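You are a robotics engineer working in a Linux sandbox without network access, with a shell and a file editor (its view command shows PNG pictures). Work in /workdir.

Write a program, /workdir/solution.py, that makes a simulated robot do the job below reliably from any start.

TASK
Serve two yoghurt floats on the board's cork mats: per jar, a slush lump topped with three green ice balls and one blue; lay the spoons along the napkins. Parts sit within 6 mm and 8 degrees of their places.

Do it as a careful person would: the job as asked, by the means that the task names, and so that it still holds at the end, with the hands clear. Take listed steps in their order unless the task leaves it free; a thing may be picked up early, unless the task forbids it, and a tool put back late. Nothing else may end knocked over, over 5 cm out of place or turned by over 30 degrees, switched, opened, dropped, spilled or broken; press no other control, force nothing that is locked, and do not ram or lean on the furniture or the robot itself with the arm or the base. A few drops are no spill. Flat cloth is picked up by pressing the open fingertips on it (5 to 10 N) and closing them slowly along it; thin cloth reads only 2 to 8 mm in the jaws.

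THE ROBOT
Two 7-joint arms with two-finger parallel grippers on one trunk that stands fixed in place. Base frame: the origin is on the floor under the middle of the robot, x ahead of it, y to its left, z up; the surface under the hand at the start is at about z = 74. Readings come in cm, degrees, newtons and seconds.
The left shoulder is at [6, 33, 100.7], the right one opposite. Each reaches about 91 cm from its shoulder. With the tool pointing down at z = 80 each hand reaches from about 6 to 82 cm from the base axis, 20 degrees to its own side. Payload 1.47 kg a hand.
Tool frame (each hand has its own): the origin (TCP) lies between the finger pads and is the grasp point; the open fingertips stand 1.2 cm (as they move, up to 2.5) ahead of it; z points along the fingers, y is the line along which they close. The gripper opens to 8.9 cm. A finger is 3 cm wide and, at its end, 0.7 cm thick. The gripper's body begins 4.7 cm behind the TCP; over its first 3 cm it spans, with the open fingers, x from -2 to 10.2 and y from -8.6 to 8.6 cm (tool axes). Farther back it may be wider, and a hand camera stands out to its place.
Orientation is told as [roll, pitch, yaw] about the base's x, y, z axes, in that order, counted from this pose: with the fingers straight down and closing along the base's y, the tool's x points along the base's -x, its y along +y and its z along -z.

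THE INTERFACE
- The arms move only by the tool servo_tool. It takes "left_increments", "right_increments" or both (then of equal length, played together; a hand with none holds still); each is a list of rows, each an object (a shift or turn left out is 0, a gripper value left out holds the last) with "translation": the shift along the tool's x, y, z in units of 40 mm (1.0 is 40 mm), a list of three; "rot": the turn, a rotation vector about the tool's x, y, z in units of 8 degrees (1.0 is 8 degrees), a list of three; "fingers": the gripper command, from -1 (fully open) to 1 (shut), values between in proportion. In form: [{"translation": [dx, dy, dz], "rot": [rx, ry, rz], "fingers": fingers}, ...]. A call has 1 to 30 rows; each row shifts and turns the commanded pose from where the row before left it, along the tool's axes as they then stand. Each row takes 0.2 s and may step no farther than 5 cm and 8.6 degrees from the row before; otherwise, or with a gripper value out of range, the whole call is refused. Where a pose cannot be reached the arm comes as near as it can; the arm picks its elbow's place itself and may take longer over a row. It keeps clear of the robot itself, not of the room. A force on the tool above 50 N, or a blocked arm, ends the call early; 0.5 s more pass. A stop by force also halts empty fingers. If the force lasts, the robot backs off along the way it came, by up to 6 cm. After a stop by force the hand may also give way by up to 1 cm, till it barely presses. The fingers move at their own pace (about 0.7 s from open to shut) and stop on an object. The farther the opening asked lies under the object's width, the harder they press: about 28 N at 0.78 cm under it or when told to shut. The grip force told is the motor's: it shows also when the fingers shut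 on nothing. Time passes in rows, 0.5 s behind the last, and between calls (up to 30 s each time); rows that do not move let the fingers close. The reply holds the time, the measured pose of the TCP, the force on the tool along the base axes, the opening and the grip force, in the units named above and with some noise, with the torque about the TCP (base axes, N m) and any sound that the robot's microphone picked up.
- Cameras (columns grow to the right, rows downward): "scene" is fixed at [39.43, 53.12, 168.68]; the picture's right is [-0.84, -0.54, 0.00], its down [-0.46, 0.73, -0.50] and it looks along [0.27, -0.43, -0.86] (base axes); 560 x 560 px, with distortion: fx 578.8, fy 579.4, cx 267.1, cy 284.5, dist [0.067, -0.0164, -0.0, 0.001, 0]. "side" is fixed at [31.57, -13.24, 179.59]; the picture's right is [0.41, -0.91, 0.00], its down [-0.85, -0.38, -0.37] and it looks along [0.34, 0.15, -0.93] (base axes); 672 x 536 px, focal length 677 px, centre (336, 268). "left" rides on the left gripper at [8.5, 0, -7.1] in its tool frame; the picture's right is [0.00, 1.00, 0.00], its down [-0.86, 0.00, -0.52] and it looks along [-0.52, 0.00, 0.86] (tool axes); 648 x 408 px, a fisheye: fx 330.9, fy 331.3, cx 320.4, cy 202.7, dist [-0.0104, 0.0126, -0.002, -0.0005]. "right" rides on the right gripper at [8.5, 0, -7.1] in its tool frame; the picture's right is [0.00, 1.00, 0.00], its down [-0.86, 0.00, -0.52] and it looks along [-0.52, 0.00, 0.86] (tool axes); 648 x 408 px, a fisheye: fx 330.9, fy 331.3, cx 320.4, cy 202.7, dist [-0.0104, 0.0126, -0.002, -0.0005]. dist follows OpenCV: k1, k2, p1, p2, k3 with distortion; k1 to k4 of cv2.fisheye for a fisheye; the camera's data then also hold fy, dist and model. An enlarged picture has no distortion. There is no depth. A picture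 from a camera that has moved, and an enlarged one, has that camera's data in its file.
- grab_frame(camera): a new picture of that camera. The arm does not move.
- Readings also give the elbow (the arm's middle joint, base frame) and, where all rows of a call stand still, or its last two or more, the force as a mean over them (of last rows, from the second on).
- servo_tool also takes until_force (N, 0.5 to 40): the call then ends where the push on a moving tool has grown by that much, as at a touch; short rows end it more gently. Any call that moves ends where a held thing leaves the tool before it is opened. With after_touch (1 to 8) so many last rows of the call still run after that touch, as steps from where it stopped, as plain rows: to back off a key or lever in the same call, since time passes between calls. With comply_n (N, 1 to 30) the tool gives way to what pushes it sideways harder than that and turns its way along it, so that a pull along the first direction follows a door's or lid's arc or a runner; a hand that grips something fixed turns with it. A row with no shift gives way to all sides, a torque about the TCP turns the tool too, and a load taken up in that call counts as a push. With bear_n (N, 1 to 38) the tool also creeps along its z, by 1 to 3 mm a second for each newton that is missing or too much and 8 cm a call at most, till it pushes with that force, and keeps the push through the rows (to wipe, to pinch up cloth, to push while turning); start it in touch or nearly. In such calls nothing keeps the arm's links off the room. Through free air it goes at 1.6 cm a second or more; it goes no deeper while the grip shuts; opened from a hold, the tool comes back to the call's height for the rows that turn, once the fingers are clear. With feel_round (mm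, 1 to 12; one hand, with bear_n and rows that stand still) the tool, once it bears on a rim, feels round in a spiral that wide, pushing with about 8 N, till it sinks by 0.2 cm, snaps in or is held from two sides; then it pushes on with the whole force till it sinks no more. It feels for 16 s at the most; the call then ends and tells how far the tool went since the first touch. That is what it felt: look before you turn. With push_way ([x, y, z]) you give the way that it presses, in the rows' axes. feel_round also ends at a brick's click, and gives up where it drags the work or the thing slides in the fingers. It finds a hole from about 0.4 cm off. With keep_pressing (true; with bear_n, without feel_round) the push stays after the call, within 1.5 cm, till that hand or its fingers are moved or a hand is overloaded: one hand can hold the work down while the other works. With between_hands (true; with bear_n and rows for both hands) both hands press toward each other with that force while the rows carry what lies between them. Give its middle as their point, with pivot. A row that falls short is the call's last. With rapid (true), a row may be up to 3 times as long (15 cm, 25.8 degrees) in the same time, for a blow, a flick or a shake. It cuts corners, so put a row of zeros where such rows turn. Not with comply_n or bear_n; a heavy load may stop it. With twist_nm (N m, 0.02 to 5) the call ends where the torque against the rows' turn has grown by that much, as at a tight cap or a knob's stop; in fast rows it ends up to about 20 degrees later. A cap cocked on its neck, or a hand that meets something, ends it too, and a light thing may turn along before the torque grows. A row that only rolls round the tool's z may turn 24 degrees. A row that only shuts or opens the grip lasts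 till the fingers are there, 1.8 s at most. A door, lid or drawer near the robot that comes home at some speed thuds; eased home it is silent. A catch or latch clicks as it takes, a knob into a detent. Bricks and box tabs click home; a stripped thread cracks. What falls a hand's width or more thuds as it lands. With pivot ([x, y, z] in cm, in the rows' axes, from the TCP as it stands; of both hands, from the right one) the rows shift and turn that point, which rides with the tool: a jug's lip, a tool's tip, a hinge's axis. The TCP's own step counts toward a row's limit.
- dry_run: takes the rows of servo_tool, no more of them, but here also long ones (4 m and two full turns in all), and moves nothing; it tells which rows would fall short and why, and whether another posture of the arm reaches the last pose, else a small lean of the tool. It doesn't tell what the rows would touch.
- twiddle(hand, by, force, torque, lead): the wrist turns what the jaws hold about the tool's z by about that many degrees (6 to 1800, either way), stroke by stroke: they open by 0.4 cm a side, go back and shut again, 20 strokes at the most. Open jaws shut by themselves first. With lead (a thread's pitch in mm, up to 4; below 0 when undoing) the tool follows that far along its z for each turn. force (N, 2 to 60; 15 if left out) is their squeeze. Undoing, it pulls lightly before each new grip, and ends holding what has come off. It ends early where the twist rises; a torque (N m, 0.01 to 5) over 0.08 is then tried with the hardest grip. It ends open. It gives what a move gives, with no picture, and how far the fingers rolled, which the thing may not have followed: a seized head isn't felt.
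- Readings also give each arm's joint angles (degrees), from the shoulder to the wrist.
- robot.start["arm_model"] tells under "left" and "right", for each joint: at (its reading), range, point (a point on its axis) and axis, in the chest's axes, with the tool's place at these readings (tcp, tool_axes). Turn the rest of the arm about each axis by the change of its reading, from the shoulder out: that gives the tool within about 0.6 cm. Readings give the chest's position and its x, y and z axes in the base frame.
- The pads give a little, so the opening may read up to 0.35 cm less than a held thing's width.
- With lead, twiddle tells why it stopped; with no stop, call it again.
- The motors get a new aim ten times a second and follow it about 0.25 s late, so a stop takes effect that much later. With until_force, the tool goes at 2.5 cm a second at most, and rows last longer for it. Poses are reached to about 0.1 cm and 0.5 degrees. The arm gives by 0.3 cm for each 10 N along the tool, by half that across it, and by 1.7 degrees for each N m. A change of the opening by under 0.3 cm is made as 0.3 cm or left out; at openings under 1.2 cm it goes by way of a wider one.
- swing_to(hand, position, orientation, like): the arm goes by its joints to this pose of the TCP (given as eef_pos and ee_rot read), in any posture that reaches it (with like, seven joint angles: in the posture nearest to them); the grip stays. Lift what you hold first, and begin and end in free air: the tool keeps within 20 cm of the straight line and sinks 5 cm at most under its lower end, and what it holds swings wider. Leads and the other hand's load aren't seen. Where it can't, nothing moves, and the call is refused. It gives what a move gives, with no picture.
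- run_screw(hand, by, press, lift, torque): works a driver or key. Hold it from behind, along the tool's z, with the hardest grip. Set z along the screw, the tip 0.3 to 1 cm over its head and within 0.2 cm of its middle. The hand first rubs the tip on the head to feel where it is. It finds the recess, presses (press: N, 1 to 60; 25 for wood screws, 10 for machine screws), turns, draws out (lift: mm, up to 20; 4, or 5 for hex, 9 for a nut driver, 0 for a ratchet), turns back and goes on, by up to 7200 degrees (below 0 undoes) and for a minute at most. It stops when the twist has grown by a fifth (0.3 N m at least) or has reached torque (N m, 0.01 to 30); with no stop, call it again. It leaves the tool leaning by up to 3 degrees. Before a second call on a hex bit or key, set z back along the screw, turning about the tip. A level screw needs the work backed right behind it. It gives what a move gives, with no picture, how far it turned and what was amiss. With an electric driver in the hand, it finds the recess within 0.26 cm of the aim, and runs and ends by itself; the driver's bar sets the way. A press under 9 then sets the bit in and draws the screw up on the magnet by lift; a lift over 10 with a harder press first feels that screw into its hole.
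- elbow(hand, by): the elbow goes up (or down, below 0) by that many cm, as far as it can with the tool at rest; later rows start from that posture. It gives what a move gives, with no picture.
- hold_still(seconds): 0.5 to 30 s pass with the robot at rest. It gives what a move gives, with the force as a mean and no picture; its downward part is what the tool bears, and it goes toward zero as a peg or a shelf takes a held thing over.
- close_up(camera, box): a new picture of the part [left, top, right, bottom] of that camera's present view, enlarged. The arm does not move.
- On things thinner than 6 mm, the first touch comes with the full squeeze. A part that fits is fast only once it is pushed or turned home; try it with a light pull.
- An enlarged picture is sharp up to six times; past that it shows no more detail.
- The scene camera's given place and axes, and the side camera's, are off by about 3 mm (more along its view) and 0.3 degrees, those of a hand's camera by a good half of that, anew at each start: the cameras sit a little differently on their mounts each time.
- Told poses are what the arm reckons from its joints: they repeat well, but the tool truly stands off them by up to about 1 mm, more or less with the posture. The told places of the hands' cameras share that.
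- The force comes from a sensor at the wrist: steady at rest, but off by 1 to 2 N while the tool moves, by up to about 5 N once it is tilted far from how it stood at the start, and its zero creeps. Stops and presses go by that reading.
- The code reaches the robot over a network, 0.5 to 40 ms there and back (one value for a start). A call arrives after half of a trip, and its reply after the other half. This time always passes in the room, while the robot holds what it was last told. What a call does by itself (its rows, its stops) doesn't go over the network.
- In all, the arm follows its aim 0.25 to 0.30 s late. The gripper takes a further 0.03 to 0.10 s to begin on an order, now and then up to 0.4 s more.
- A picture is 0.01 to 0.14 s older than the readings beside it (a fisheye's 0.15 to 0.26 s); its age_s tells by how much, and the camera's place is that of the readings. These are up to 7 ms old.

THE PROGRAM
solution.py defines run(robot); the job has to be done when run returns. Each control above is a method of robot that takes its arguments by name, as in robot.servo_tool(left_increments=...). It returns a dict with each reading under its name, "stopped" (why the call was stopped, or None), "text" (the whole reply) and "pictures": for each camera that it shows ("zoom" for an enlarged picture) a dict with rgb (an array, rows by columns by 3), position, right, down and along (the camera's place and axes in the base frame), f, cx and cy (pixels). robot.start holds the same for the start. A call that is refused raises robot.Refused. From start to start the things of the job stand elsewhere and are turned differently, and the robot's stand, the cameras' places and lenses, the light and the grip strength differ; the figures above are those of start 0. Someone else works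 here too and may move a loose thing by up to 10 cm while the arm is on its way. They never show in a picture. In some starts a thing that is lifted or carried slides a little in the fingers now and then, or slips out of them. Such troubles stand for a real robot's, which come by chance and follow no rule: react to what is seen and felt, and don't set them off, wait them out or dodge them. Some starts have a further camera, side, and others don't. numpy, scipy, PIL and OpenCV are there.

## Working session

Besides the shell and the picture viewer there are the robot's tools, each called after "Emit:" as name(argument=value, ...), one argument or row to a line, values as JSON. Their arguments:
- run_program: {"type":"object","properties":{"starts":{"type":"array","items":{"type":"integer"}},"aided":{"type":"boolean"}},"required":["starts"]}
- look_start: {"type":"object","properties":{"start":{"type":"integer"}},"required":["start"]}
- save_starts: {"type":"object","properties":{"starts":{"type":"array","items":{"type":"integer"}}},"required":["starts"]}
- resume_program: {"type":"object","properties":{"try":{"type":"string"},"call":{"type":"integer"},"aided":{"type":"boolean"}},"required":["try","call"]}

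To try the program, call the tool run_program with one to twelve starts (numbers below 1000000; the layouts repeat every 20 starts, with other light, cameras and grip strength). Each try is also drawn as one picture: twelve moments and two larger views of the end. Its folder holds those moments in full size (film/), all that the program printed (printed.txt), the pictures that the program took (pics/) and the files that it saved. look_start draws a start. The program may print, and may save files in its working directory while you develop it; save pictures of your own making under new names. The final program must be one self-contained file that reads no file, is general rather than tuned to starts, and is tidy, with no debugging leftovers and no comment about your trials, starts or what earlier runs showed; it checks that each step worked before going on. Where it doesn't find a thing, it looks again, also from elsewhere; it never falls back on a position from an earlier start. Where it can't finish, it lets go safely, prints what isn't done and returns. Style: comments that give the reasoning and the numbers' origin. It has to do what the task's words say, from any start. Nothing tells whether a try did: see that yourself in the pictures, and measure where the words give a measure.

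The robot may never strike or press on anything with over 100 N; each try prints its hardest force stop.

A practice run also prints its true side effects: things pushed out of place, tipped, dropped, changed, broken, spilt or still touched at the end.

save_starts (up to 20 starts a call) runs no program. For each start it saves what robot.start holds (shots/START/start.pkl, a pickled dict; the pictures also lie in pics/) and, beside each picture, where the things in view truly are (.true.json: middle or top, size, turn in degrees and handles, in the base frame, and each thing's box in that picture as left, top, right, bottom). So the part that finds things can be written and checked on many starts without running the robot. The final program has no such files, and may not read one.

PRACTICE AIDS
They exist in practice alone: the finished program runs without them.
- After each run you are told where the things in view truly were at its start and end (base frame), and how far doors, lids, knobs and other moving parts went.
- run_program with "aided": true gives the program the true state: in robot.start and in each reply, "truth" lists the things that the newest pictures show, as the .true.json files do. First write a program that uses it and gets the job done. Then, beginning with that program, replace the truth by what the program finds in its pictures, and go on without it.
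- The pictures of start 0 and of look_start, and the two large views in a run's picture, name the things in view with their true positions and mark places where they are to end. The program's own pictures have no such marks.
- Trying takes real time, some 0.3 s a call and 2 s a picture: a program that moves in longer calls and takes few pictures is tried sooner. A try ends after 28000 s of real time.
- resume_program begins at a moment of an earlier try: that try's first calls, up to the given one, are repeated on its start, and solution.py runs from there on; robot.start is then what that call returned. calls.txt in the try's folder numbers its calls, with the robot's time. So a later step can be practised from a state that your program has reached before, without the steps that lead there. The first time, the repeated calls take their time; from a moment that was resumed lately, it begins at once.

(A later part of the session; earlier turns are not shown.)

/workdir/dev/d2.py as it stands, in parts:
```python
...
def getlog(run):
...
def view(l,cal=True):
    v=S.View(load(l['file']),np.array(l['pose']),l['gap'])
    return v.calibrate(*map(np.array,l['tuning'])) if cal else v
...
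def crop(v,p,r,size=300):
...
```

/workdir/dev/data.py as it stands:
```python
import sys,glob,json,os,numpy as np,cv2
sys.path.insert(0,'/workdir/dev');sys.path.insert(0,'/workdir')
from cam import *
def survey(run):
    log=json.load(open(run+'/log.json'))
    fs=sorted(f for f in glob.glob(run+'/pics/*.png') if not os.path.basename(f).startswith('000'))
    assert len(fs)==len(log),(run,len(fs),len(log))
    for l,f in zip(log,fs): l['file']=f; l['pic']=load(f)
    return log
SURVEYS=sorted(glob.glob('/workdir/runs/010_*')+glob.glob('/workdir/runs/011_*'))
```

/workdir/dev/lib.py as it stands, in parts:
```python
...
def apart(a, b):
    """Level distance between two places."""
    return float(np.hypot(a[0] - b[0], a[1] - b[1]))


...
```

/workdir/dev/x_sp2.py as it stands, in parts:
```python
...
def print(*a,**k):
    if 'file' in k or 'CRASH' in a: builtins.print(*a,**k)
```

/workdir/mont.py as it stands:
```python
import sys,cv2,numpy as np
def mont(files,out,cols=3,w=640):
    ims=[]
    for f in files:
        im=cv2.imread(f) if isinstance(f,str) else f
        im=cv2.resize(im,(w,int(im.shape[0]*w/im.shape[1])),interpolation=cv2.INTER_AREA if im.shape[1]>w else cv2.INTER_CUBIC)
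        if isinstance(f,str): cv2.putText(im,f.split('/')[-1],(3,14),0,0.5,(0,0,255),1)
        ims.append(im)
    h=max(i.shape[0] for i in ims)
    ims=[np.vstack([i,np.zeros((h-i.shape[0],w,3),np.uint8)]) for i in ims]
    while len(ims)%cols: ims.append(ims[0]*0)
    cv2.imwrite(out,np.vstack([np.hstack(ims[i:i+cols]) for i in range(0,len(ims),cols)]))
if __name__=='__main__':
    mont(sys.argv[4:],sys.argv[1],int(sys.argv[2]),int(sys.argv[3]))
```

```bash
cd /workdir; sed -n 1,340p src/f_job.py
```

```text
# ---------------------------------------------------------------------------------------------
# The job.

# Places of the left camera (x, y, heading, tilt) that between them show the working area; the
# right one takes their mirror images, in an order that keeps the two hands apart.
SURVEY = ((44.0, 38.0, 0.0, 18.0), (69.0, 38.0, 0.0, 26.0), (70.0, 12.0, -10.0, 26.0),
          (45.0, 12.0, -10.0, 18.0))
SURVEY_ORDER = ((0, 0), (1, 1), (2, 1), (1, 2), (0, 3), (3, 0))
SURVEY_HEIGHT = 111.0
ABOVE = {"jar": 19.0, "spoon": 24.0}      # a camera this far above them has its fingers clear


@dataclass(eq=False)
class Slot:
    """One place of the finished dish, as an offset from the board or from a jar's slot."""
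    name: str
    kind: str
    offset: tuple
    jar: "Slot" = None
    waiting: tuple = None     # a ball's offset until its jar is full
    thing: Thing = None

    def goal(self, board, waiting=False):
        jar = self.jar and self.jar.thing
        base = board if jar is None else np.r_[jar.place[:3], board[3]]
        return Goal(np.r_[to_room(base, self.waiting if waiting else self.offset), board[3]], jar)

    def suits(self, thing, board, within):
        """Whether a thing lies that near this place, and a spoon turned by as little."""
        goal = self.goal(board).place
        turned = abs(wrap(thing.place[3] - goal[3])) * (self.kind == "spoon")
        off = max(apart(thing.place, goal), (turned + thing.tilt) / 13.0)
        return thing.kind == self.kind and off < within


def recipe():
    """The slots in the card's order."""
    jars = [Slot(f"jar {n}", "jar", (u, 0.0, HALF["jar"] - MAT_DEPTH)) for n, u in enumerate(MATS, 1)]
    lumps = [Slot(f"lump in {jar.name}", "lump", (0.0, 0.0, LUMP_IN_JAR), jar) for jar in jars]
    on_lump = [0.0, 0.0, LUMP_IN_JAR + HALF["lump"] + HALF["green"]]
    balls = [Slot(f"{kind} ball in {jar.name}", kind, TOPPING_RADIUS * unit(angle) + on_lump, jar,
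                  AT_WALL * unit(waiting) + on_lump)
             for jar in jars for kind, angle, waiting in TOPPING]
    spoons = [Slot(f"spoon {n}", "spoon", ((box[0] + box[1]) / 2, 0.1, HALF["spoon"]))
              for n, box in enumerate(NAPKINS, 1)]
    return jars + lumps + balls + spoons


@dataclass
class Load:
    """A thing in the fingers."""
    arm: Arm
    thing: Thing
    hold: Hold
    middle: np.ndarray        # its middle in the tool frame
    gap: float                # the opening with it there

    def place(self):
        pose = self.arm.aim
        return np.r_[pose[:3] + tool_axes(pose) @ self.middle, pose[3] - self.hold.heading]

    def points(self):
        return to_room(self.place(), skin(self.thing.kind))


class Job:
    def __init__(self, robot):
        self.robot, self.link = robot, Link(robot)
        self.arms = [Arm(self.link, hand) for hand in HANDS]
        self.room, self.slots = Room(), recipe()
        self.tuning = {}          # for each arm, its camera's shift and colour cast
        self.load = None
        self.strokes = 60         # strokes left to mend with; a lump or a ball takes up to three

    def note(self, *what):
        pass

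    # Looking.

    def photo(self, arm):
        arm.settle()
        picture = self.robot.grab_frame(camera=arm.hand)["pictures"][arm.hand]
        return View(picture, arm.aim, arm.gap)

    def look(self, arm):
        return self.photo(arm).calibrate(*self.tuning[arm])

    def sweep(self):
        """Views of the whole table; the first sweep also calibrates the cameras."""
        photos = {arm: {} for arm in self.arms}
        for arm in self.arms:
            if arm.askew():
                self.park(arm)
        for pair in SURVEY_ORDER:
            ways = {}
            for arm, k in zip(self.arms, pair):
                x, y, heading, tilt = SURVEY[k]
                side = SIDE[arm.hand]
                pose = pose_with([x, side * y, SURVEY_HEIGHT], CAMERA, side * heading, tilt)
                ways[arm] = arm.steps([pose], 4.0)
            if self.link.play(ways):
                raise Trouble("an arm was stopped while looking the table over")
            for arm, k in zip(self.arms, pair):
                if k not in photos[arm]:
                    photos[arm][k] = self.photo(arm)
        views = []
        for arm in self.arms:
            own = list(photos[arm].values())
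            if arm not in self.tuning:
                shift = fit(own, finger_outline, [0.0] * 3, [0.5] * 3, [0.3] * 3).place
                self.tuning[arm] = shift, table_cast(own)
            views += [view.calibrate(*self.tuning[arm]) for view in own]
        return views

    def hide_jars(self, view):
        for thing in self.room.things:
            if thing.kind == "jar" and thing.served:
                view.hide(to_room(thing.place, skin("jar")))

    def survey(self):
        """Note anew where everything lies that is not served yet."""
        room, views = self.room, self.sweep()
        bare, room.area = bare_table(views)
        room.card = find_card(views, room.area)
        if room.card is not None:
            room.area &= over_box(room.card, (0.0, 99.0, -CARD_HALF, CARD_HALF), level(TABLE)) > 1.0
        for view in views:
            hide_card(view, room.card)
            self.hide_jars(view)
        yaws = np.arange(0.0, 360.0, 6.0) if room.board is None else (
            room.board[3] + np.arange(-48.0, 49.0, 6.0))
        board = find_board(views, room.area, yaws)
        if board is None:
            raise Trouble("the board is not in view")
        room.board = board
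        known = {kind: [thing.place for thing in room.loose(kind)] for kind in KINDS}
        room.things = [thing for thing in room.things if thing.served]
        for kind in KINDS:
            count = sum(slot.kind == kind for slot in self.missing())
            if count:
                places = [place for place in find(views, kind, room.area, known=known[kind])
                          if all(apart(place, thing.place) > 1.5 for thing in room.things if thing.served)]
                room.things += [Thing(kind, place) for place in places[:count]]
        # At first the spoons lie on their rest and tell its yaw.
        alike = [spoon.place for spoon in room.loose("spoon")] if room.rest is None else [room.rest]
        if alike:
            off_board = room.area & (over_box(board, BOARD, level(TABLE)) > 3.0)
            rest = find_rest(views, off_board, alike[0][3])
            room.rest = room.rest if rest is None else rest
        room.map_clutter(bare)
        for thing in room.things:
            if not thing.served:
                thing.place = room.resting(thing.kind, thing.place)
                for slot in self.missing():
                    if slot.jar is None and slot.suits(thing, board, 0.7):
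                        slot.thing, thing.served = thing, True

    def overlook(self, arm, point, height, heading=None):
        """A view straight down on a point, from at least that far above it."""
        heading = arm.aim[3] if heading is None else heading
        options = np.array(list(itertools.product(np.arange(-180.0, 181.0, 15.0),
                                                  (16.0, 24.0, 32.0, 40.0), (0.0, 2.0, 4.0))))
        poses = np.array([pose_with(point + [0.0, 0.0, height + higher], CAMERA, heading + turn, tilt)
                          for turn, tilt, higher in options])
        gap = None if self.load else OPEN
        scores = rate(self.room, arm, poses, *self.bulk(arm, gap))
        scores -= np.abs(options - [0.0, 16.0, 0.0]) @ [0.02, 0.02, 0.1]
        if not np.isfinite(scores.max()):
            raise Trouble("no view from above can be reached")
        self.travel(arm, poses[scores.argmax()], gap)
        return self.look(arm)

    def look_past_jars(self, arm, thing):
        """A view of a thing, or None if too much of it is seen through a served jar."""
        view, points = self.look(arm), to_room(thing.place, skin(thing.kind))[None]
        shown = view.sample("light", points)[1].sum()
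        self.hide_jars(view)
        return view if view.sample("light", points)[1].sum() > 0.7 * shown else None

    def check_load(self, stopped=None):
        """Make sure that the load is still held as it was taken."""
        load = self.load
        kind, gap = load.thing.kind, load.arm.gap
        low, high = JAWS[kind].holding
        if "left the tool" in (stopped or "") or not low < gap < high:
            self.load = None
            raise Trouble(f"the {kind} is not in the fingers")
        slide = 4.0 * (load.gap - gap)        # a jar narrows by 0.25 cm for each cm of its height
        if kind == "jar" and slide > 1.0:
            load.middle -= slide * UP @ tool_axes(load.arm.aim)
            load.gap = gap
            raise Trouble("the jar slid down in the fingers")

    def carries_jar(self):
        return self.load is not None and self.load.thing.kind == "jar"

    # Moving.

    def bulk(self, arm, gap=None):
        """The hand with its load as tool-frame points, and the things that are part of it."""
        cloud = np.vstack(gripper(arm.gap if gap is None else gap))
        if self.load is None:
            return cloud, ()
        held = (self.load.points() - arm.aim[:3]) @ tool_axes(arm.aim)
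        return np.vstack([cloud, held]), (self.load.thing,)

    def go(self, arm, *way, step=4.0, gap=None):
        """Move through free air, and make sure of having arrived with the load."""
        poses = arm.steps(way, step)
        # A jar that slips is caught again by its neck, and that ends no call.  It goes in legs of
        # two rows, so that it is not dragged far before the opening shows it.
        leg = 2 if self.carries_jar() else len(poses)
        for first in range(0, len(poses), leg):
            stopped = arm.play(poses[first:first + leg], gap)
            if self.load:
                self.check_load(stopped)
            if stopped:
                break
        if stopped or np.linalg.norm(arm.measured()[:3] - way[-1][:3]) > 1.5:
            raise Trouble(f"the {arm.hand} arm did not arrive: {stopped}")

    def go_round(self, arm, pose, gap=None):
        """Go to a pose by a way that keeps clear of everything."""
        # Tilted further at mid range, the tool lines up with the forearm and the wrist flips.
        upright = apart(arm.aim, pose) > 12.0 and not self.carries_jar()
        tilts = (24.0, 90.0) if upright else (90.0,)
        heights, step = (TRAVEL, TRAVEL + 5.0), 4.0
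        if self.load:
            # Low and slowly: what slips out from under 4 cm stays upright, and a ball that is
            # lost at 10 cm/s rolls less than 5 cm.  A jar needs room to slide unnoticed.
            hanging = arm.aim[2] - self.load.points()[:, 2].min() + 0.7 * self.carries_jar()
            heights, step = hanging + BOARD_TOP + np.array([0.9, 2.3, 4.3, 10.3, 14.0]), 2.0
        cloud, skip = self.bulk(arm, gap)
        first, *way = route(self.room, arm, pose, cloud, heights, tilts, skip)
        if first[2] > arm.aim[2] + 0.1:
            self.go(arm, first, step=step / 2)
        self.go(arm, *way, step=step, gap=gap)

    def travel(self, arm, pose, gap=None):
        """The same, with a second try in the arm's best posture.  A swing would spill a jar."""
        try:
            self.go_round(arm, pose, gap)
        except OutOfReach:
            if self.carries_jar():
                raise
            arm.rise(arm.home[2])
            arm.swing_home()
            self.go_round(arm, pose, gap)

    def park(self, arm):
        """Stand aside, high and on the arm's own side."""
        if np.abs(arm.aim - arm.home).max() > 2.0:
            self.travel(arm, arm.home, OPEN)
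        if arm.askew():
            arm.swing_home()

    def make_ready(self, arm):
        """Leave the table to this arm, in a posture from which it reaches all of its range."""
        for other in self.arms:
            if other is not arm or arm.askew():
                self.park(other)

    def nearest_arm(self, place):
        return min(self.arms, key=lambda arm: apart(arm.shoulder, place))

    # Taking and putting.

    def take(self, plan):
        arm, thing, kind = plan.arm, plan.thing, plan.thing.kind
        jaws = JAWS[kind]

        def grasp():
            return pose_for(arm, kind, plan.hold, Goal(thing.place))

        def sighted(views):
            found = refit(views, kind, thing.place)
            if found is None:
                raise Trouble(f"the {kind} is not where it was")
            return self.room.resting(kind, found.place)

        far = None
        # Only from about straight above does a rim show evenly all round, and a height not matter.
        if kind != "jar" and plan.hold.tilt >= 0.0:
            self.travel(arm, raised(grasp()), OPEN)
            far = self.look_past_jars(arm, thing)
        far = far or self.overlook(arm, thing.place[:3], ABOVE["jar"], grasp()[3])
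        thing.place = sighted([far])
        # A second look, with the fingertips just above it, is as late as a look can be.
        above = {"jar": 7.0, "spoon": 5.0}.get(kind, 3.5)
        self.travel(arm, shifted(grasp(), [0.0, 0.0, above]), max(jaws.wide, 5.0))
        near = self.look_past_jars(arm, thing)
        if near:
            place = sighted([near])
            if apart(place, thing.place) > 0.5:
                thing.place = place
            elif kind != "jar":
                thing.place = sighted([far, near])
        pose = grasp()
        self.go(arm, shifted(pose, [0.0, 0.0, above - 0.7]), gap=jaws.wide)
        # What a spoon lies on that is neither in its forks nor on the board is only guessed, so
        # the fingers feel for it.
        doubt = 0.9 * (kind == "spoon" and thing.place[2] < SADDLE + HALF[kind] - 0.1)
        if arm.feel(shifted(pose, -doubt * UP), 4.0, 0.3):
            if arm.aim[2] > pose[2] + 0.45 + doubt:
                raise Trouble(f"the fingers met something on the way down to the {kind}")
            arm.move(shifted(arm.aim, 0.25 * UP))
        thing.place[2] += bool(doubt) * (arm.aim[2] - pose[2])
        arm.grip(jaws.asked)
        arm.settle()
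        middle = (thing.place[:3] - arm.aim[:3]) @ tool_axes(arm.aim)
        middle[1] = 0.0           # the jaws centre it
        self.load = Load(arm, thing, plan.hold, middle, arm.gap)
        self.check_load()

    def put_pose(self, goal):
        """The best pose for the load at the goal."""
        load = self.load
        kind, family = load.thing.kind, load.hold.family
        choices = [hold for hold in holds(kind) if hold.family == family]
        best = ranked(self.room, load.arm, load.thing, goal, choices, load.middle)
        if not best:
            raise Trouble(f"the {kind} can't be brought to its place")
        return pose_for(load.arm, kind, best[family][1], goal, load.middle)

    def release(self):
        arm, thing = self.load.arm, self.load.thing
        thing.place, self.load = self.load.place(), None
        arm.grip(JAWS[thing.kind].loose)
        self.go(arm, shifted(arm.aim, [0.0, 0.0, 6.5 if thing.kind == "jar" else 3.0]), step=1.5)

    def set_down(self, pose):
        """Lower the load till it stands, and let it go."""
        arm, kind = self.load.arm, self.load.thing.kind
        near = shifted(pose, [0.0, 0.0, 0.9])
        met = arm.feel(near, 4.0, 0.4)
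        if not met:
            arm.trim(near)
            met = arm.feel(shifted(pose, [0.0, 0.0, -0.6]), 2.0, 0.1)
```

```bash
cd /workdir; sed -n 341,670p src/f_job.py
```

```text
        self.note("down", met, arm.aim - pose)
        if met and arm.aim[2] > pose[2] + 1.5:
            raise Trouble(f"the {kind} met something on the way down")
        self.release()

    def put_on_table(self, goal):
        pose = self.put_pose(goal)
        self.travel(self.load.arm, shifted(pose, [0.0, 0.0, 2.0]))
        self.set_down(pose)

    def put_on_board(self, slot):
        arm = self.load.arm
        pose = self.put_pose(slot.goal(self.room.board))
        self.travel(arm, shifted(pose, [0.0, 0.0, 2.0]))
        view = self.look(arm)
        view.hide(self.load.points())
        self.sight_board(view)
        self.set_down(pose)

    def put_in_jar(self, slot):
        load, room, jar = self.load, self.room, slot.jar.thing
        arm = load.arm
        view = self.overlook(arm, jar.place[:3], ABOVE["jar"], self.put_pose(slot.goal(room.board))[3])
        slide = slide_of(view, slot.kind, load.middle)
        self.note("inhand", load.middle, slide, slide_of.last.agree)
        if slide is None and slot.kind in BALLS:      # round a ball the jaws read as when empty
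            raise Trouble(f"the {slot.kind} does not show between the fingers")
        if slide and abs(slide) > 0.3:                # less than that is the measure's scatter
            load.middle[2] += slide
        view.hide(load.points())
        self.sight_jar(view, jar)
        goal = slot.goal(room.board)
        if slot.kind in BALLS:
            goal = drop_point(goal, self.balls_in(slot.jar))
        pose = self.put_pose(goal)
        above = shifted(pose, [0.0, 0.0, 2.5 if slot.kind == "lump" else 0.8])
        self.go(arm, raised(above, min(arm.aim[2], TRAVEL)), above, step=2.0)
        if arm.feel(pose, 3.0, 0.2):
            self.note("touch", arm.aim - pose)
            pose[2] = arm.aim[2] + 0.1
        arm.trim(pose)
        self.note("aim", load.place()[:3] - jar.place[:3], goal.place[:2] - jar.place[:2], [round(apart(o.thing.place, load.place()), 2) for o in self.within(slot.jar)[1:] if o.thing])
        self.release()

    def roll_over(self, spoon):
        """Give a spoon that lies wrong side up a quarter turn, or first bring it to where that can
        be done.  It slides rather than rolls under a finger, so it goes from hand to hand."""
        room, (giver, taker) = self.room, self.arms
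        passing = plan_pass(room, self.arms, spoon, spoon.place, 0.0)
        if passing is None:
            spots = (spot for spot in free_spots(room, spoon)
                     if plan_pass(room, self.arms, spoon, spot.place, 2.0))
            plans = [plan_move(room, self.arms, [spoon], spot) for spot in itertools.islice(spots, 4)]
            plan = max(filter(None, plans), key=lambda plan: plan.score, default=None)
            if plan is None:
                raise Trouble("there is no room to turn a spoon over")
            self.make_ready(plan.arm)
            self.take(plan)
            self.put_on_table(plan.goal)
            return
        (first_hold, giving), (hold, taking) = passing
        place = spoon.place
        self.make_ready(giver)
        self.take(Plan(0.0, giver, spoon, first_hold, None))
        self.go(giver, shifted(giver.aim, 2.5 * UP), giving, step=1.0)
        self.load = None          # from this height, it may be let go if anything goes wrong
        self.travel(taker, drawn_back(taking, 10.0), JAWS["green"].wide)
        if taker.feel(taking, 4.0, 0.4):
            raise Trouble("the fingers met something on the way to the spoon")
        taker.grip(JAWS["spoon"].asked)
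        giver.grip(JAWS["spoon"].wide)
        self.go(giver, drawn_back(giver.aim, 10.0), step=1.5)
        self.park(giver)
        self.load = Load(taker, spoon, hold, hold.middle, taker.gap)
        self.check_load()
        pose = pose_for(taker, "spoon", hold, Goal(place))
        self.go(taker, shifted(pose, 2.5 * UP), step=1.0)
        self.set_down(pose)
        self.look_at_put(taker, spoon, place)     # from its edge it mostly falls right side up

    # Checking and mending.

    def within(self, jar_slot):
        """The slots of a jar, the lump's first."""
        return [slot for slot in self.slots if slot.jar is jar_slot]

    def balls_in(self, jar_slot):
        return [slot.thing for slot in self.within(jar_slot)[1:] if slot.thing]

    def sight_board(self, view):
        """The board's place as a near view shows it, which is twice as exact as the survey's."""
        self.hide_jars(view)
        board = fit_board([view], self.room.board, 0.6)
        self.note("board", board.place - self.room.board, board.agree, board.cover)
        if board.cover < 0.2:     # a jar in the hand can hide nearly all of it
            return self.room.board
        if board.agree < 0.5 or apart(board.place, self.room.board) > 0.9:
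            raise Trouble("the board is not where it was")
        return board.place

    def sight_jar(self, view, jar):
        rim = fit([view], outline_of("jar"), jar.place, (1.0, 1.0, 0.0, 0.0), (2.0, 2.0, 0.02, 0.04))
        self.note("rim", (rim.place - jar.place)[:2], rim.agree, rim.cover)
        if rim.agree < 0.65:      # a rim reads 0.8 or more, a wrong fit under 0.6
            raise Trouble("a jar is not where it was")
        jar.place[:2] = rim.place[:2]

    def look_at_put(self, arm, thing, place):
        """See how a jar or spoon lies that was put at a place; returns the view."""
        view = self.overlook(arm, place[:3], ABOVE[thing.kind])
        seen = sight_put(view, thing.kind, place)
        if seen is None:
            self.disown(thing)
            raise Trouble(f"the {thing.kind} is not where it was put")
        thing.place, thing.tilt = self.room.resting(thing.kind, seen.place), seen.tilt
        return view

    def disown(self, thing):
        """Count a jar or spoon as loose again."""
        thing.served = False
        for slot in self.slots:
            if slot.thing is thing:
                slot.thing = None

    def check_on_board(self, arm, slot, within):
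        """Look at a served jar or spoon.  If it is not that near its place, it is loose again."""
        room, thing = self.room, slot.thing
        view = self.look_at_put(arm, thing, slot.goal(room.board).place)
        room.board = self.sight_board(view)       # in one picture, the camera's errors cancel
        self.note("check", slot.name, thing.place - slot.goal(room.board).place, thing.tilt)
        if not slot.suits(thing, room.board, within):
            self.disown(thing)

    def look_into(self, arm, jar_slot, heading):
        """The balls in a jar, by kind; while there are none, its lump."""
        jar = jar_slot.thing
        view = self.overlook(arm, jar.place[:3], ABOVE["jar"], heading)
        self.sight_jar(view, jar)
        mouth = np.hypot(MAP_X - jar.place[0], MAP_Y - jar.place[1]) < MOUTH - 0.5
        floor = jar.place[2] + LUMP_IN_JAR + HALF["lump"]
        seen = {kind: [Thing(kind, np.r_[place[:2], floor + HALF[kind], 0.0], True)
                       for place in find([view], kind, mouth, floor)] for kind in BALLS}
        if not any(seen.values()):
            seen["lump"] = find_sunk_lump(view, jar.place, self.within(jar_slot)[0].thing)
        return seen

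    def take_stock(self, arm, jar_slot):
        """See what lies in a jar, and match it to the jar's slots."""
        room, jar, within = self.room, jar_slot.thing, self.within(jar_slot)
        known = [slot.kind for slot in within if slot.thing]
        for turn in (0.0, 90.0):      # if something seems to be gone, another side may show it
            seen = self.look_into(arm, jar_slot, arm.aim[3] + turn * np.sign(arm.bearing(jar.place) - arm.aim[3]))
            if all(len(things) >= known.count(kind) for kind, things in seen.items()):
                break
        # Balls can't pass one another, so they are matched in their order from the blue one on.
        blue_goal = within[-1].goal(room.board).place
        blue = seen["blue"][0].place if seen["blue"] else blue_goal

        def after(first, place):
            return (direction(jar.place, place) - direction(jar.place, first)) % 360.0

        for kind, things in seen.items():
            slots = [slot for slot in within if slot.kind == kind]
            misfit = [[(after(blue, thing.place) - after(blue_goal, slot.goal(room.board).place)) ** 2
                       for thing in things] for slot in slots]
            for slot in slots:
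                slot.thing = None
            for i, j in zip(*optimize.linear_sum_assignment(misfit)):
                slots[i].thing = things[j]
        self.note("stock", *[(slot.thing.place - jar.place)[:2] for slot in within if slot.thing], "off", *[round(apart(slot.thing.place, slot.goal(room.board).place), 2) for slot in within if slot.thing], [(slot.thing.place[3], slot.thing.tilt) for slot in within[:1] if slot.thing and slot.thing.tilt])

    def stroke(self, arm, kind, first, last):
        """Rest the shut fingertips lightly on what lies under the first pose, and draw them on."""
        self.travel(arm, raised(first), 0.0)
        self.go(arm, shifted(first, [0.0, 0.0, 4.0 if kind == "lump" else 2.5]), step=2.0)
        near = shifted(first, [0.0, 0.0, 0.5])
        met = arm.feel(near, 2.5, 0.2)
        if not met:
            arm.trim(near)
            met = arm.feel(shifted(first, [0.0, 0.0, -0.6]), 1.5, 0.07)
        f0 = np.array(arm.read("contact_force")); z0 = arm.aim[2] - first[2]
        if met:
            # The stop leaves the fingers barely touching; each 0.1 cm deeper adds some 1.5 N.
            arm.move(shifted(arm.aim, [0.0, 0.0, -0.15 if kind == "lump" else -0.07]))
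            f1 = np.array(arm.read("contact_force"))
            arm.feel(arm.aim + last - first, 5.0, 0.1)
            self.note("stroke", first[3:], (last - first)[:3], z0, f0[2], f1[2], np.array(arm.read("contact_force")))
        else:
            self.note("no stroke", met, z0, f0)
        arm.rise(TRAVEL)

    def next_stroke(self, arm, jar_slot):
        """The stroke that does a jar most good, or None.  Till the last ball is in, the others
        belong against the glass, to leave room for those that are still to fall."""
        (lump, *tops), balls = self.within(jar_slot), self.balls_in(jar_slot)
        waiting = 0 < len(balls) < len(tops)
        targets = {slot.thing: slot.goal(self.room.board, waiting).place
                   for slot in (tops if balls else [lump]) if slot.thing}
        close = 0.2 if waiting else 0.3 if balls else 0.25
        jar = jar_slot.thing
        if lump.thing and lump.thing.tilt:
            poses = plan_righting(arm, jar, lump.thing)
            self.note("topple", poses)
            return poses and ("lump", *poses)
        if any(apart(thing.place, target) > close for thing, target in targets.items()):
            for thing, by in useful_shifts(jar_slot.thing, targets):
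                poses = plan_stroke(arm, jar_slot.thing, thing, set(balls) - {thing}, by)
                if poses is not None:
                    return thing.kind, *poses
            self.note("stuck")
        return None

    def tend(self, arm, jar_slot):
        """Look into a jar and shift what lies amiss, stroke by stroke."""
        if apart(arm.shoulder, jar_slot.thing.place) > 73.0:      # it would have to lean much
            arm = self.nearest_arm(jar_slot.thing.place)
        self.make_ready(arm)
        self.take_stock(arm, jar_slot)
        for _ in range(min(self.strokes, 20)):
            stroke = self.next_stroke(arm, jar_slot)
            if stroke is None:
                break
            self.strokes -= 1
            self.stroke(arm, *stroke)
            self.take_stock(arm, jar_slot)

    def review(self):
        """Look at all that is served: it may have been moved, or something has fallen in."""
        for slot in self.slots:
            if slot.thing and slot.jar is None:
                arm = self.nearest_arm(slot.thing.place)
                self.make_ready(arm)
                self.check_on_board(arm, slot, 0.5)
                if slot.kind == "jar" and slot.thing:
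                    self.tend(arm, slot)

    # The steps.

    def serve(self, slot):
        """One attempt at a slot, or at the first leg of it."""
        room = self.room
        things, goal = room.loose(slot.kind), slot.goal(room.board)
        if not things:
            raise Trouble(f"no {slot.kind} is in view")
        if slot.jar and any(other.thing and other.thing.tilt for other in self.within(slot.jar)):
            raise Trouble(f"the lump in {slot.jar.name} does not lie flat")
        for thing in things:
            if thing.tilt:
                return self.roll_over(thing)
        in_the_way = [thing for thing in things if apart(thing.place, goal.place) < 4.0]
        plan = plan_move(room, self.arms, in_the_way or things, goal)
        if plan is None:
            raise Trouble(f"no {slot.kind} can be reached")
        self.note("plan", slot.name, plan.arm.hand, plan.thing.place, plan.hold.family, plan.hold.heading, plan.hold.tilt, plan.score)
        self.make_ready(plan.arm)
        if plan.goal is goal and slot.jar is None:        # the hand's own errors then cancel
            room.board = self.sight_board(self.overlook(plan.arm, goal.place[:3], ABOVE[slot.kind]))
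        self.take(plan)
        if plan.goal is not goal:
            self.put_on_table(plan.goal)
        elif slot.jar is None:
            self.put_on_board(slot)
            slot.thing, plan.thing.served = plan.thing, True
            self.check_on_board(plan.arm, slot, 0.35)
        else:
            self.put_in_jar(slot)
            slot.thing = plan.thing
            room.things.remove(plan.thing)
            lacking = len(self.missing())
            self.tend(plan.arm, slot.jar)
            if len(self.missing()) > lacking:
                raise Trouble(f"the {slot.kind} did not land in the jar")

    def clear_hands(self):
        """Put a load back where it came from, or else straight down, and raise the open hands."""
        for _ in range(2):
            with contextlib.suppress(Trouble):
                if self.load:
                    self.put_on_table(Goal(self.load.thing.place))
        if self.load:
            arm = self.load.arm
            arm.feel(shifted(arm.aim, [0.0, 0.0, TABLE - arm.aim[2]]), 3.0, 0.3)
            self.release()
        for arm in self.arms:
            arm.sync()
            if 0.3 < arm.gap and arm.aim[2] < TRAVEL - 1.0:
                arm.grip(min(arm.gap + 1.0, OPEN))
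            arm.rise(TRAVEL + 5.0)
            arm.grip(OPEN)

    def missing(self):
        return [slot for slot in self.slots if slot.thing is None]

    def run(self):
        attempts, failures = 48, 0        # 14 things, some of them handled twice
        for _ in range(16):
            try:
                self.clear_hands()
                self.survey()
                self.review()
                while self.missing() and attempts:
                    attempts -= 1
                    self.serve(self.missing()[0])
                    self.room.blur = failures = 0
                self.review()
                if not (self.missing() and attempts):
                    break
            except (Trouble, self.robot.Refused) as trouble:
                print(f"Looking again: {trouble}.")
                self.room.blur = min(0.4 * failures, 1.0)
                failures += 1
        with contextlib.suppress(Trouble, self.robot.Refused):
            self.clear_hands()
            for arm in self.arms:
                self.park(arm)
        names = [slot.name for slot in self.slots
                 if not (slot.thing and slot.suits(slot.thing, self.room.board, 0.55))]
        print("Not done: " + ", ".join(names) if names else "Both floats are served.")


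def run(robot):
    Job(robot).run()
```

```bash
cd /workdir; cat dev/d2.py; echo ------; sed -n 1,60p runs/046_start910/notes.txt | cut -c1-260
```

```text
from data import *
import lib as S,time
from mont import mont
np.set_printoptions(precision=2,suppress=True,linewidth=220)
NAME={'glass jar':'jar','slush lump':'lump','green ice ball':'green','blue ice ball':'blue','float spoon':'spoon','serving board':'board'}
def getlog(run):
    run=run if run.startswith('/') else '/workdir/runs/'+run
    log=json.load(open(run+'/log.json'))
    fs=sorted(f for f in glob.glob(run+'/pics/*.png') if not os.path.basename(f).startswith('000'))
    fs.sort(key=lambda f:int(os.path.basename(f).split('_')[0]))
    if len(fs)==len(log)+1: fs=fs[1:]
    assert len(fs)==len(log),(run,len(fs),len(log))
    tun={}
    for l,f in zip(log,fs):
        l['file']=f
        if l['tuning']: tun[l['hand']]=l['tuning']
    for l in log: l['tuning']=tun.get(l['hand'])
    return log
def view(l,cal=True):
    v=S.View(load(l['file']),np.array(l['pose']),l['gap'])
    return v.calibrate(*map(np.array,l['tuning'])) if cal else v
def sweep(log,i=0):
    out=[]
    for h in S.HANDS:
        vs=[view(l,False) for l in log[i:i+8] if l['hand']==h]
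        f=S.fit(vs,S.finger_outline,[0,0,0],[.5,.5,.5],[.3,.3,.3]);c=S.table_cast(vs)
        out+=[v.calibrate(f.place,c) for v in vs]
    return out
def truths(l,kind): return [np.r_[t['centre'],t['yaw']] for t in l['truth'] or [] if NAME.get(t['name'])==kind]
def crop(v,p,r,size=300):
    c=v.project(np.array(p[:3],float));k=r*v.picture['f']/np.linalg.norm(v.eye-p[:3]);s=size/(2*k)
    M=np.array([[s,0,size/2-s*c[0]],[0,s,size/2-s*c[1]]])
    im=cv2.warpAffine(np.asarray(v.picture['rgb'])[...,::-1].copy(),M,(size,size),flags=cv2.INTER_CUBIC)
    def draw(edges,col=(0,0,255)):
        for e in edges:
            for q in v.project(e.points)[::2]: cv2.circle(im,tuple(np.rint(M@np.r_[q,1]).astype(int)),1,col,-1)
    return im,draw
------
[0 t0] clear 8.89 8.89 
   swing right [ 32. -48. 100.  -0.   0.   0.] [12.2, -43.2, -32.8, 141.9, -22.2, 77.3, -7.9]
[8 t39] survey [ 45.68   7.57  75.72 162.  ] [2, 2, 6, 2, 2]
[8 t39] plan jar 1 left [64.92 30.92 78.6   0.  ] 0.0 0.0 0.0 -0.0
[9 t53] board [-0.01 -0.05  0.   -0.07] 0.92 0.88
[11 t72] took [64.91 30.93 78.6   0.  ] [-0.06  0.    1.14] 7.85 28.5
[12 t86] board [-0.65  0.27  0.    0.29] 0.38 0.04
[12 t93] down True [ 0.02  0.01 -0.02 -0.2   0.   -0.  ]
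[12 t93] release [ 56.2    4.1   80.94 -30.2    0.    -0.  ] 7.85 28.0 [ 0.4 -0.3 -2.1]
[13 t101] board [0.01 0.01 0.01 0.04] 0.92 0.72
[13 t101] check jar 1 [   0.02   -0.03   -0.03 -161.97] 0.0
[13 t101] plan jar 2 left [72.37 15.62 78.6   0.  ] 0.0 345.0 0.0 -0.25
[14 t106] board [ 0.02 -0.03 -0.    0.02] 0.97 0.69
[16 t124] took [72.34 15.56 78.6   0.  ] [-0.04  0.    1.17] 7.85 28.9
[17 t141] board [-0.01  0.    0.   -0.06] 0.85 0.29
[17 t146] down True [ 0.02 -0.04 -0.03 -0.1   0.1  -0.  ]
[17 t146] release [ 41.     8.99  80.97 -30.1    0.1   -0.  ] 7.85 27.8 [ 0.1 -0.1 -1.9]
[18 t153] board [-0.01 -0.    0.   -0.01] 1.0 0.51
[18 t153] check jar 2 [   0.07   -0.03   -0.03 -161.98] 0.0
[18 t153] plan lump in jar 1 left [48.59 40.28 75.75  0.06] 0.0 45.0 0.0 -0.06
[20 t169] took [48.52 40.3  75.75  0.01] [-0.01  0.    2.19] 4.81 6.3
[21 t177] inhand [-0.01  0.    2.19] 0.22 0.38
[21 t177] rim [-0.01 -0.02] 0.97 1.0
[21 t185] aim [ 0.02 -0.01  4.97] [0. 0.] []
[21 t185] release [ 56.18   4.07  86.96 -30.     0.     0.1 ] 4.81 6.5 [ 0.   0.3 -0.1]
[22 t191] rim [-0.  0.] 0.95 1.0
[22 t191] stock [-0.12 -0.68] off 0.69 [(np.float64(230.45330656280927), 90.0)]
[22 t191] topple (array([ 55.52,   2.85,  86.54, -44.96,  32.  ,  -8.  ]), array([ 57.3 ,   5.01,  86.54, -44.96,  32.  ,  -8.  ]))
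[22 t211] stroke [-44.96  32.    -8.  ] [1.78 2.16 0.  ] -0.23 1.1 2.4 [0.2 0.1 3.5]
[23 t216] rim [ 0.03 -0.01] 0.98 1.0
[23 t216] stock [ 0.1  -0.38] off 0.39 [(np.float64(229.42736811464889), 90.0)]
[23 t216] topple (array([ 55.67,   3.32,  86.51, -74.96,  32.  ,  -8.  ]), array([ 57.49,   5.45,  86.51, -74.96,  32.  ,  -8.  ]))
[23 t237] stroke [-74.96  32.    -8.  ] [1.82 2.13 0.  ] -0.21 0.4 1.9 [-0.8  0.   5. ]
[24 t242] rim [-0.02 -0.  ] 0.97 1.0
[24 t242] stock [-0.27  0.4 ] off 0.48 []
[24 t262] stroke [-74.97   0.     0.  ] [ 0.25 -0.4   0.  ] -0.03 0.7 2.1 [-0.7  1.   3. ]
[25 t267] rim [0.01 0.  ] 0.95 1.0
[25 t267] stock [-0.03  0.13] off 0.13 []
[25 t267] plan lump in jar 2 left [48.74 32.3  75.75  0.06] 0.0 0.0 0.0 -0.0
[27 t282] took [48.73 32.3  75.75  0.03] [-0.07  0.    2.23] 4.81 6.2
[28 t290] inhand [-0.07  0.    2.23] 0.16 0.67
[28 t290] rim [0.01 0.02] 0.97 1.0
[28 t296] aim [-0.02  0.02  4.93] [0. 0.] []
[28 t296] release [ 41.04   9.03  86.96 -29.9    0.2    0.1 ] 4.81 6.8 [-0.2  0.2  0.1]
[29 t302] rim [-0.  0.] 0.98 1.0
[29 t302] stock [-0.09  0.33] off 0.34 []
[29 t317] stroke [-34.38   0.     0.  ] [ 0.1  -0.35  0.  ] -0.04 0.3 2.2 [-0.3  0.9  3.6]
[30 t322] rim [ 0.02 -0.03] 0.93 1.0
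[30 t322] stock [-0.05  0.03] off 0.06 []
[30 t322] plan green ball in jar 1 left [49.09 -7.79 75.2   0.  ] None 315.0 0.0 -0.0
[32 t337] took [49.11 -7.94 75.2   0.03] [-0.06  0.    1.66] 2.29 0.2
[33 t344] inhand [-0.06  0.    1.66] -0.03 0.86
[33 t344] rim [0.01 0.05] 0.95 1.0
[33 t348] aim [ 0.69 -1.31  5.62] [ 0.66 -1.32] []
[33 t348] release [ 56.92   2.79  87.08 -29.9    0.     0.1 ] 2.29 0.6 [-0.3  0.2  0.1]
[34 t361] rim [-0.03 -0.04] 0.97 1.0
[34 t361] stock [-0.01  0.12] [ 0.67 -1.33] off 0.12 0.25 []
[34 t377] stroke [-44.96  -8.     0.  ] [ 0.5 -1.   0. ] -0.12 0.7 1.3 [-0.7  0.3  0.8]
[35 t382] rim [0.03 0.03] 0.95 1.0
[35 t382] stock [-0.04  0.1 ] [ 0.99 -1.83] off 0.11 0.35 []
```

```bash
cd /workdir; sed -n 1,90p runs/046_start937/notes.txt | cut -c1-230
```

```text
[0 t0] clear 8.88 8.88 
   swing right [ 32. -48. 100.   0.   0.   0.] [17.1, -45.5, -36.2, 141.5, -25.0, 78.9, -4.6]
[8 t40] survey [64.39 -6.97 75.69  5.35] [2, 2, 6, 2, 2]
[8 t40] plan jar 1 left [76.17 11.42 78.6   0.  ] 8.0 345.0 8.0 -1.16
[9 t56] board [ 0.02 -0.03 -0.   -0.08] 0.98 0.38
[11 t74] took [76.05 11.39 78.6   0.  ] [-0.08  0.    1.08] 7.75 20.8
[12 t88] board [-0.   -0.03  0.01  0.03] 0.79 0.48
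[12 t93] down True [ 0.07 -0.02  0.03  0.1   0.2  -0.  ]
[12 t93] release [ 53.47  -7.98  80.9  -44.9    8.2   -0.  ] 7.75 20.9 [-0.1 -0.3 -2.2]
[13 t100] board [0.03 0.02 0.   0.04] 0.94 0.41
[13 t100] check jar 1 [ 0.08 -0.    0.01 -5.31] 0.0
[13 t100] plan jar 2 left [83.39 30.49 78.6   0.  ] 24.0 0.0 24.0 -4.0
[14 t105] board [-0.02 -0.05  0.01  0.08] 0.99 0.76
[16 t124] took [83.28 30.51 78.6   0.  ] [-0.07  0.    1.75] 7.72 20.7
[17 t141] board [-0.03 -0.    0.01 -0.02] 1.0 0.38
[17 t146] down True [-0.03  0.    0.04  0.   -0.2  -0.  ]
[17 t146] release [ 68.81  -6.23  81.47 -30.    23.8   -0.  ] 7.72 21.1 [ 0.7 -0.1 -2. ]
[18 t154] board [-0.02  0.02  0.01 -0.03] 1.0 0.57
[18 t154] check jar 2 [ 0.05  0.06 -0.01 -5.36] 0.0
[18 t154] plan lump in jar 1 left [52.68 20.41 75.75  0.03] 0.0 345.0 0.0 -0.0
[20 t169] took [52.62 20.35 75.75 -0.01] [-0.06  0.    2.25] 4.8 5.0
[21 t176] inhand [-0.06  0.    2.25] 0.06 0.91
[21 t176] rim [ 0.01 -0.03] 1.0 1.0
[21 t183] aim [-0.02 -0.03  4.86] [0. 0.] []
[21 t183] release [ 53.59  -8.09  86.91 -45.1    0.2   -0.  ] 4.75 5.6 [ 0.6  0.2 -0.2]
[22 t189] rim [-0.02  0.01] 0.98 1.0
[22 t189] stock [-0.29  0.34] off 0.44 []
[22 t206] stroke [-40.78   0.     0.  ] [ 0.3  -0.35  0.  ] -0.08 0.4 1.7 [-0.2  0.8  2.8]
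[23 t211] rim [0.03 0.01] 0.97 1.0
[23 t211] stock [-0.03  0.06] off 0.07 []
[23 t211] plan lump in jar 2 right [47.54 26.64 75.75  0.03] 8.0 60.0 8.0 -0.76
   swing left [ 32.  48. 100.   0.   0.   0.] [-140.5, 61.6, 133.2, 139.7, -40.0, 91.3, 11.5]
[25 t237] took [47.49 26.66 75.75  0.  ] [-0.04  0.    2.26] 4.75 4.6
[26 t246] inhand [-0.04  0.    2.26] -0.01 0.51
[26 t246] rim [0.   0.03] 0.97 1.0
[26 t258] aim [-0.   -0.04  5.11] [0. 0.] []
[26 t258] release [69.19 -6.62 87.15 29.9   7.9  -0.1 ] 4.75 5.3 [ 0.4 -0.4  0.4]
[27 t264] rim [-0.02  0.01] 0.97 1.0
[27 t264] stock [-0.22  0.57] off 0.61 [(np.float64(312.0732154354366), 90.0)]
[27 t264] topple (array([69.92, -7.32, 85.99, 97.73,  0.  ,  0.  ]), array([68.45, -5.68, 85.99, 97.73,  0.  ,  0.  ]))
[27 t291] stroke [97.73  0.    0.  ] [-1.47  1.63  0.  ] -0.05 0.5 3.1 [ 0.5 -1.   2.7]
[28 t296] rim [-0.05  0.02] 0.97 1.0
[28 t296] stock [-0.79  1.09] off 1.34 [(np.float64(310.2821627604611), 95.0)]
[28 t296] topple (array([ 69.56,  -6.58,  86.18, 127.76,  -8.  ,   0.  ]), array([ 68.52,  -5.36,  86.18, 127.76,  -8.  ,   0.  ]))
[28 t316] stroke [127.76  -8.     0.  ] [-1.03  1.22  0.  ] -0.1 0.5 1.6 [ 0.5 -1.6  3.3]
[29 t322] rim [ 0.07 -0.03] 0.92 1.0
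[29 t322] stock [-0.19 -0.29] off 0.35 []
[29 t342] stroke [97.71  0.    0.  ] [0.2 0.3 0. ] 0.05 0.8 2.0 [-1.1 -1.7  3.2]
[30 t348] rim [0.03 0.01] 0.95 1.0
[30 t348] stock [-0.03 -0.06] off 0.06 []
[30 t348] plan green ball in jar 1 right [ 66.83 -20.73  75.2   -0.02] None 15.0 0.0 -0.0
[32 t363] took [ 66.81 -20.73  75.2    0.  ] [-0.01  0.    1.67] 2.33 0.2
[33 t371] inhand [-0.01  0.    1.67] -0.08 1.0
[33 t371] rim [-0.01  0.05] 1.0 1.0
[33 t375] aim [-1.16  0.94  5.69] [-1.15  0.92] []
[33 t375] release [52.41 -7.01 87.16 30.2   0.2  -0.2 ] 2.33 0.5 [-0.5 -0.4  0.2]
[34 t381] rim [-0.01 -0.01] 0.97 1.0
[34 t381] stock [-0.01  0.02] [-1.16  1.07] off 0.03 0.18 []
[34 t397] stroke [-17.24   8.     0.  ] [-0.8  0.5  0. ] -0.11 0.6 1.4 [-0.2 -0.6  1.1]
[35 t401] rim [ 0.   -0.03] 0.98 1.0
[35 t401] stock [-0.01  0.05] [-1.52  1.27] off 0.05 0.25 []
[35 t401] plan green ball in jar 1 right [ 39.48 -35.24  75.2    0.01] None 0.0 0.0 -0.0
[37 t416] took [ 39.5  -35.28  75.2    0.01] [0.   0.   1.71] 2.33 0.6
[38 t424] inhand [0.   0.   1.71] -0.02 0.86
[38 t424] rim [0.04 0.02] 0.95 1.0
[38 t428] aim [1.13 0.95 5.67] [1.12 0.95] [2.7]
[38 t428] release [54.73 -7.03 87.18 30.2   0.    0.3 ] 2.33 0.3 [-0.5 -0.2 -0.1]
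[39 t434] rim [-0.03  0.01] 0.97 1.0
[39 t434] stock [-0.02  0.02] [-1.49  1.22] [1.2  0.97] off 0.02 0.2 0.38 []
[39 t456] stroke [57.76 -8.    0.  ] [-0.1  1.5  0. ] -0.03 -0.5 0.5 [-0.6 -0.6  0.3]
[40 t461] rim [-0.03 -0.01] 0.95 1.0
[40 t461] stock [0.01 0.03] [-1.51  1.31] [1.05 1.73] off 0.03 0.27 0.4 []
[40 t461] plan green ball in jar 1 right [ 35.92 -45.25  75.2   -0.01] None 345.0 0.0 -0.0
[42 t478] took [ 35.88 -45.31  75.2    0.02] [-0.05  0.    1.62] 2.27 0.6
[43 t486] inhand [-0.05  0.    1.62] -0.02 0.91
[43 t486] rim [ 0.01 -0.  ] 0.97 1.0
[43 t496] aim [-0.73 -1.24  5.63] [-0.74 -1.27] [2.67, 3.46]
[43 t496] release [52.86 -9.19 87.05 30.   -0.1  -0.  ] 2.27 0.5 [-0.5 -0.4  0.3]
[44 t502] rim [0.01 0.01] 0.97 1.0
[44 t502] stock [-0.01  0.02] [-1.53  1.35] [0.99 1.67] [-0.67 -1.18] off 0.03 0.32 0.36 0.46 []
[44 t518] stroke [27.76  8.    0.  ] [-1.5 -0.5  0. ] -0.11 0.6 0.7 [-0.7 -0.4  1.9]
[45 t522] rim [0.01 0.01] 0.95 1.0
[45 t522] stock [-0.02  0.01] [-1.57  1.31] [1.02 1.53] [-1.4  -1.37] off 0.02 0.32 0.21 0.3 []
[45 t536] stroke [42.77  0.    0.  ] [0.2 0.4 0. ] -0.08 0.8 0.7 [-0.9 -0.9  1. ]
[46 t541] rim [ 0.01 -0.02] 0.97 1.0
[46 t541] stock [-0.03  0.03] [-1.53  1.35] [1.08 1.65] [-1.38 -1.33] off 0.04 0.32 0.32 0.27 []
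[46 t541] plan blue ball in jar 1 left [ 33.9  -27.86  75.2   -0.06] None 300.0 0.0 -0.0
[48 t563] took [ 33.91 -27.85  75.2   -0.06] [-0.1   0.    1.71] 2.27 0.5
[49 t570] inhand [-0.1   0.    1.71] None 0.37
TROUBLE the blue does not show between the fingers
```

```bash
cd /workdir/dev; cat > l1.py <<'E'
from d2 import *
for run,ks in (('046_start910',(21,22,23,24,25,34,35)),('046_start937',(26,27,28,29,30))):
    log=getlog(run);ims=[]
    for k in ks:
        l=log[k-1];v=view(l)
        ts=[t for t in l['truth'] if 'lump' in t['name']];js=[t for t in l['truth'] if 'jar' in t['name']]
        j=min(js,key=lambda t:S.apart(t['centre'],v.eye))
        t=min(ts,key=lambda t:S.apart(t['centre'],j['centre']))
        print(run[-3:],k,np.array(t['centre'])-j['centre'],t['yaw'],t['tilt'],{a:b for a,b in t.items() if a not in('centre','yaw','tilt','name','box')})
        im,dr=crop(v,np.array(j['centre'])+[0,0,1],4.5,330);ims.append(im)
    cv2.imwrite(f'/tmp/l{run[-3:]}.png',np.vstack([np.hstack((ims+[ims[0]*0]*8)[i:i+4]) for i in (0,4)]))
E
python3 l1.py
```

```text
910 21 [-4.8  2.8  7.6] -163.0 16 {'size': [5.0, 4.9, 2.6], 'foot_top_z': [85.2, 89.7]}
910 22 [-0.1 -0.6  1.2] 138.0 96 {'size': [5.0, 4.9, 2.6], 'foot_top_z': [77.5, 84.5]}
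910 23 [ 0.2 -0.2  1.2] 136.0 96 {'size': [5.0, 4.9, 2.6], 'foot_top_z': [77.5, 84.5]}
910 24 [-0.2  0.4  0.1] 94.0 180 {'size': [5.0, 4.9, 2.6], 'foot_top_z': [78.6, 81.2]}
910 25 [0.  0.2 0.1] 94.0 180 {'size': [5.0, 4.9, 2.6], 'foot_top_z': [78.6, 81.2]}
910 34 [0.  0.2 0.1] 94.0 180 {'size': [5.0, 4.9, 2.6], 'foot_top_z': [78.6, 81.2]}
910 35 [0.  0.1 0.1] 94.0 180 {'size': [5.0, 4.9, 2.6], 'foot_top_z': [78.6, 81.2]}
937 26 [-4.9 -2.8  7.6] -81.0 8 {'size': [5.0, 4.9, 2.6], 'foot_top_z': [85.6, 89.1]}
937 27 [-0.4  0.7  1.2] -141.0 96 {'size': [5.0, 4.9, 2.6], 'foot_top_z': [77.5, 84.5]}
937 28 [-0.9  1.2  1.2] -143.0 96 {'size': [5.0, 4.9, 2.6], 'foot_top_z': [77.5, 84.5]}
937 29 [-0.2 -0.3  0.1] -162.0 180 {'size': [5.0, 4.9, 2.6], 'foot_top_z': [78.6, 81.2]}
937 30 [-0.1  0.   0.1] -162.0 180 {'size': [5.0, 4.9, 2.6], 'foot_top_z': [78.6, 81.2]}
```

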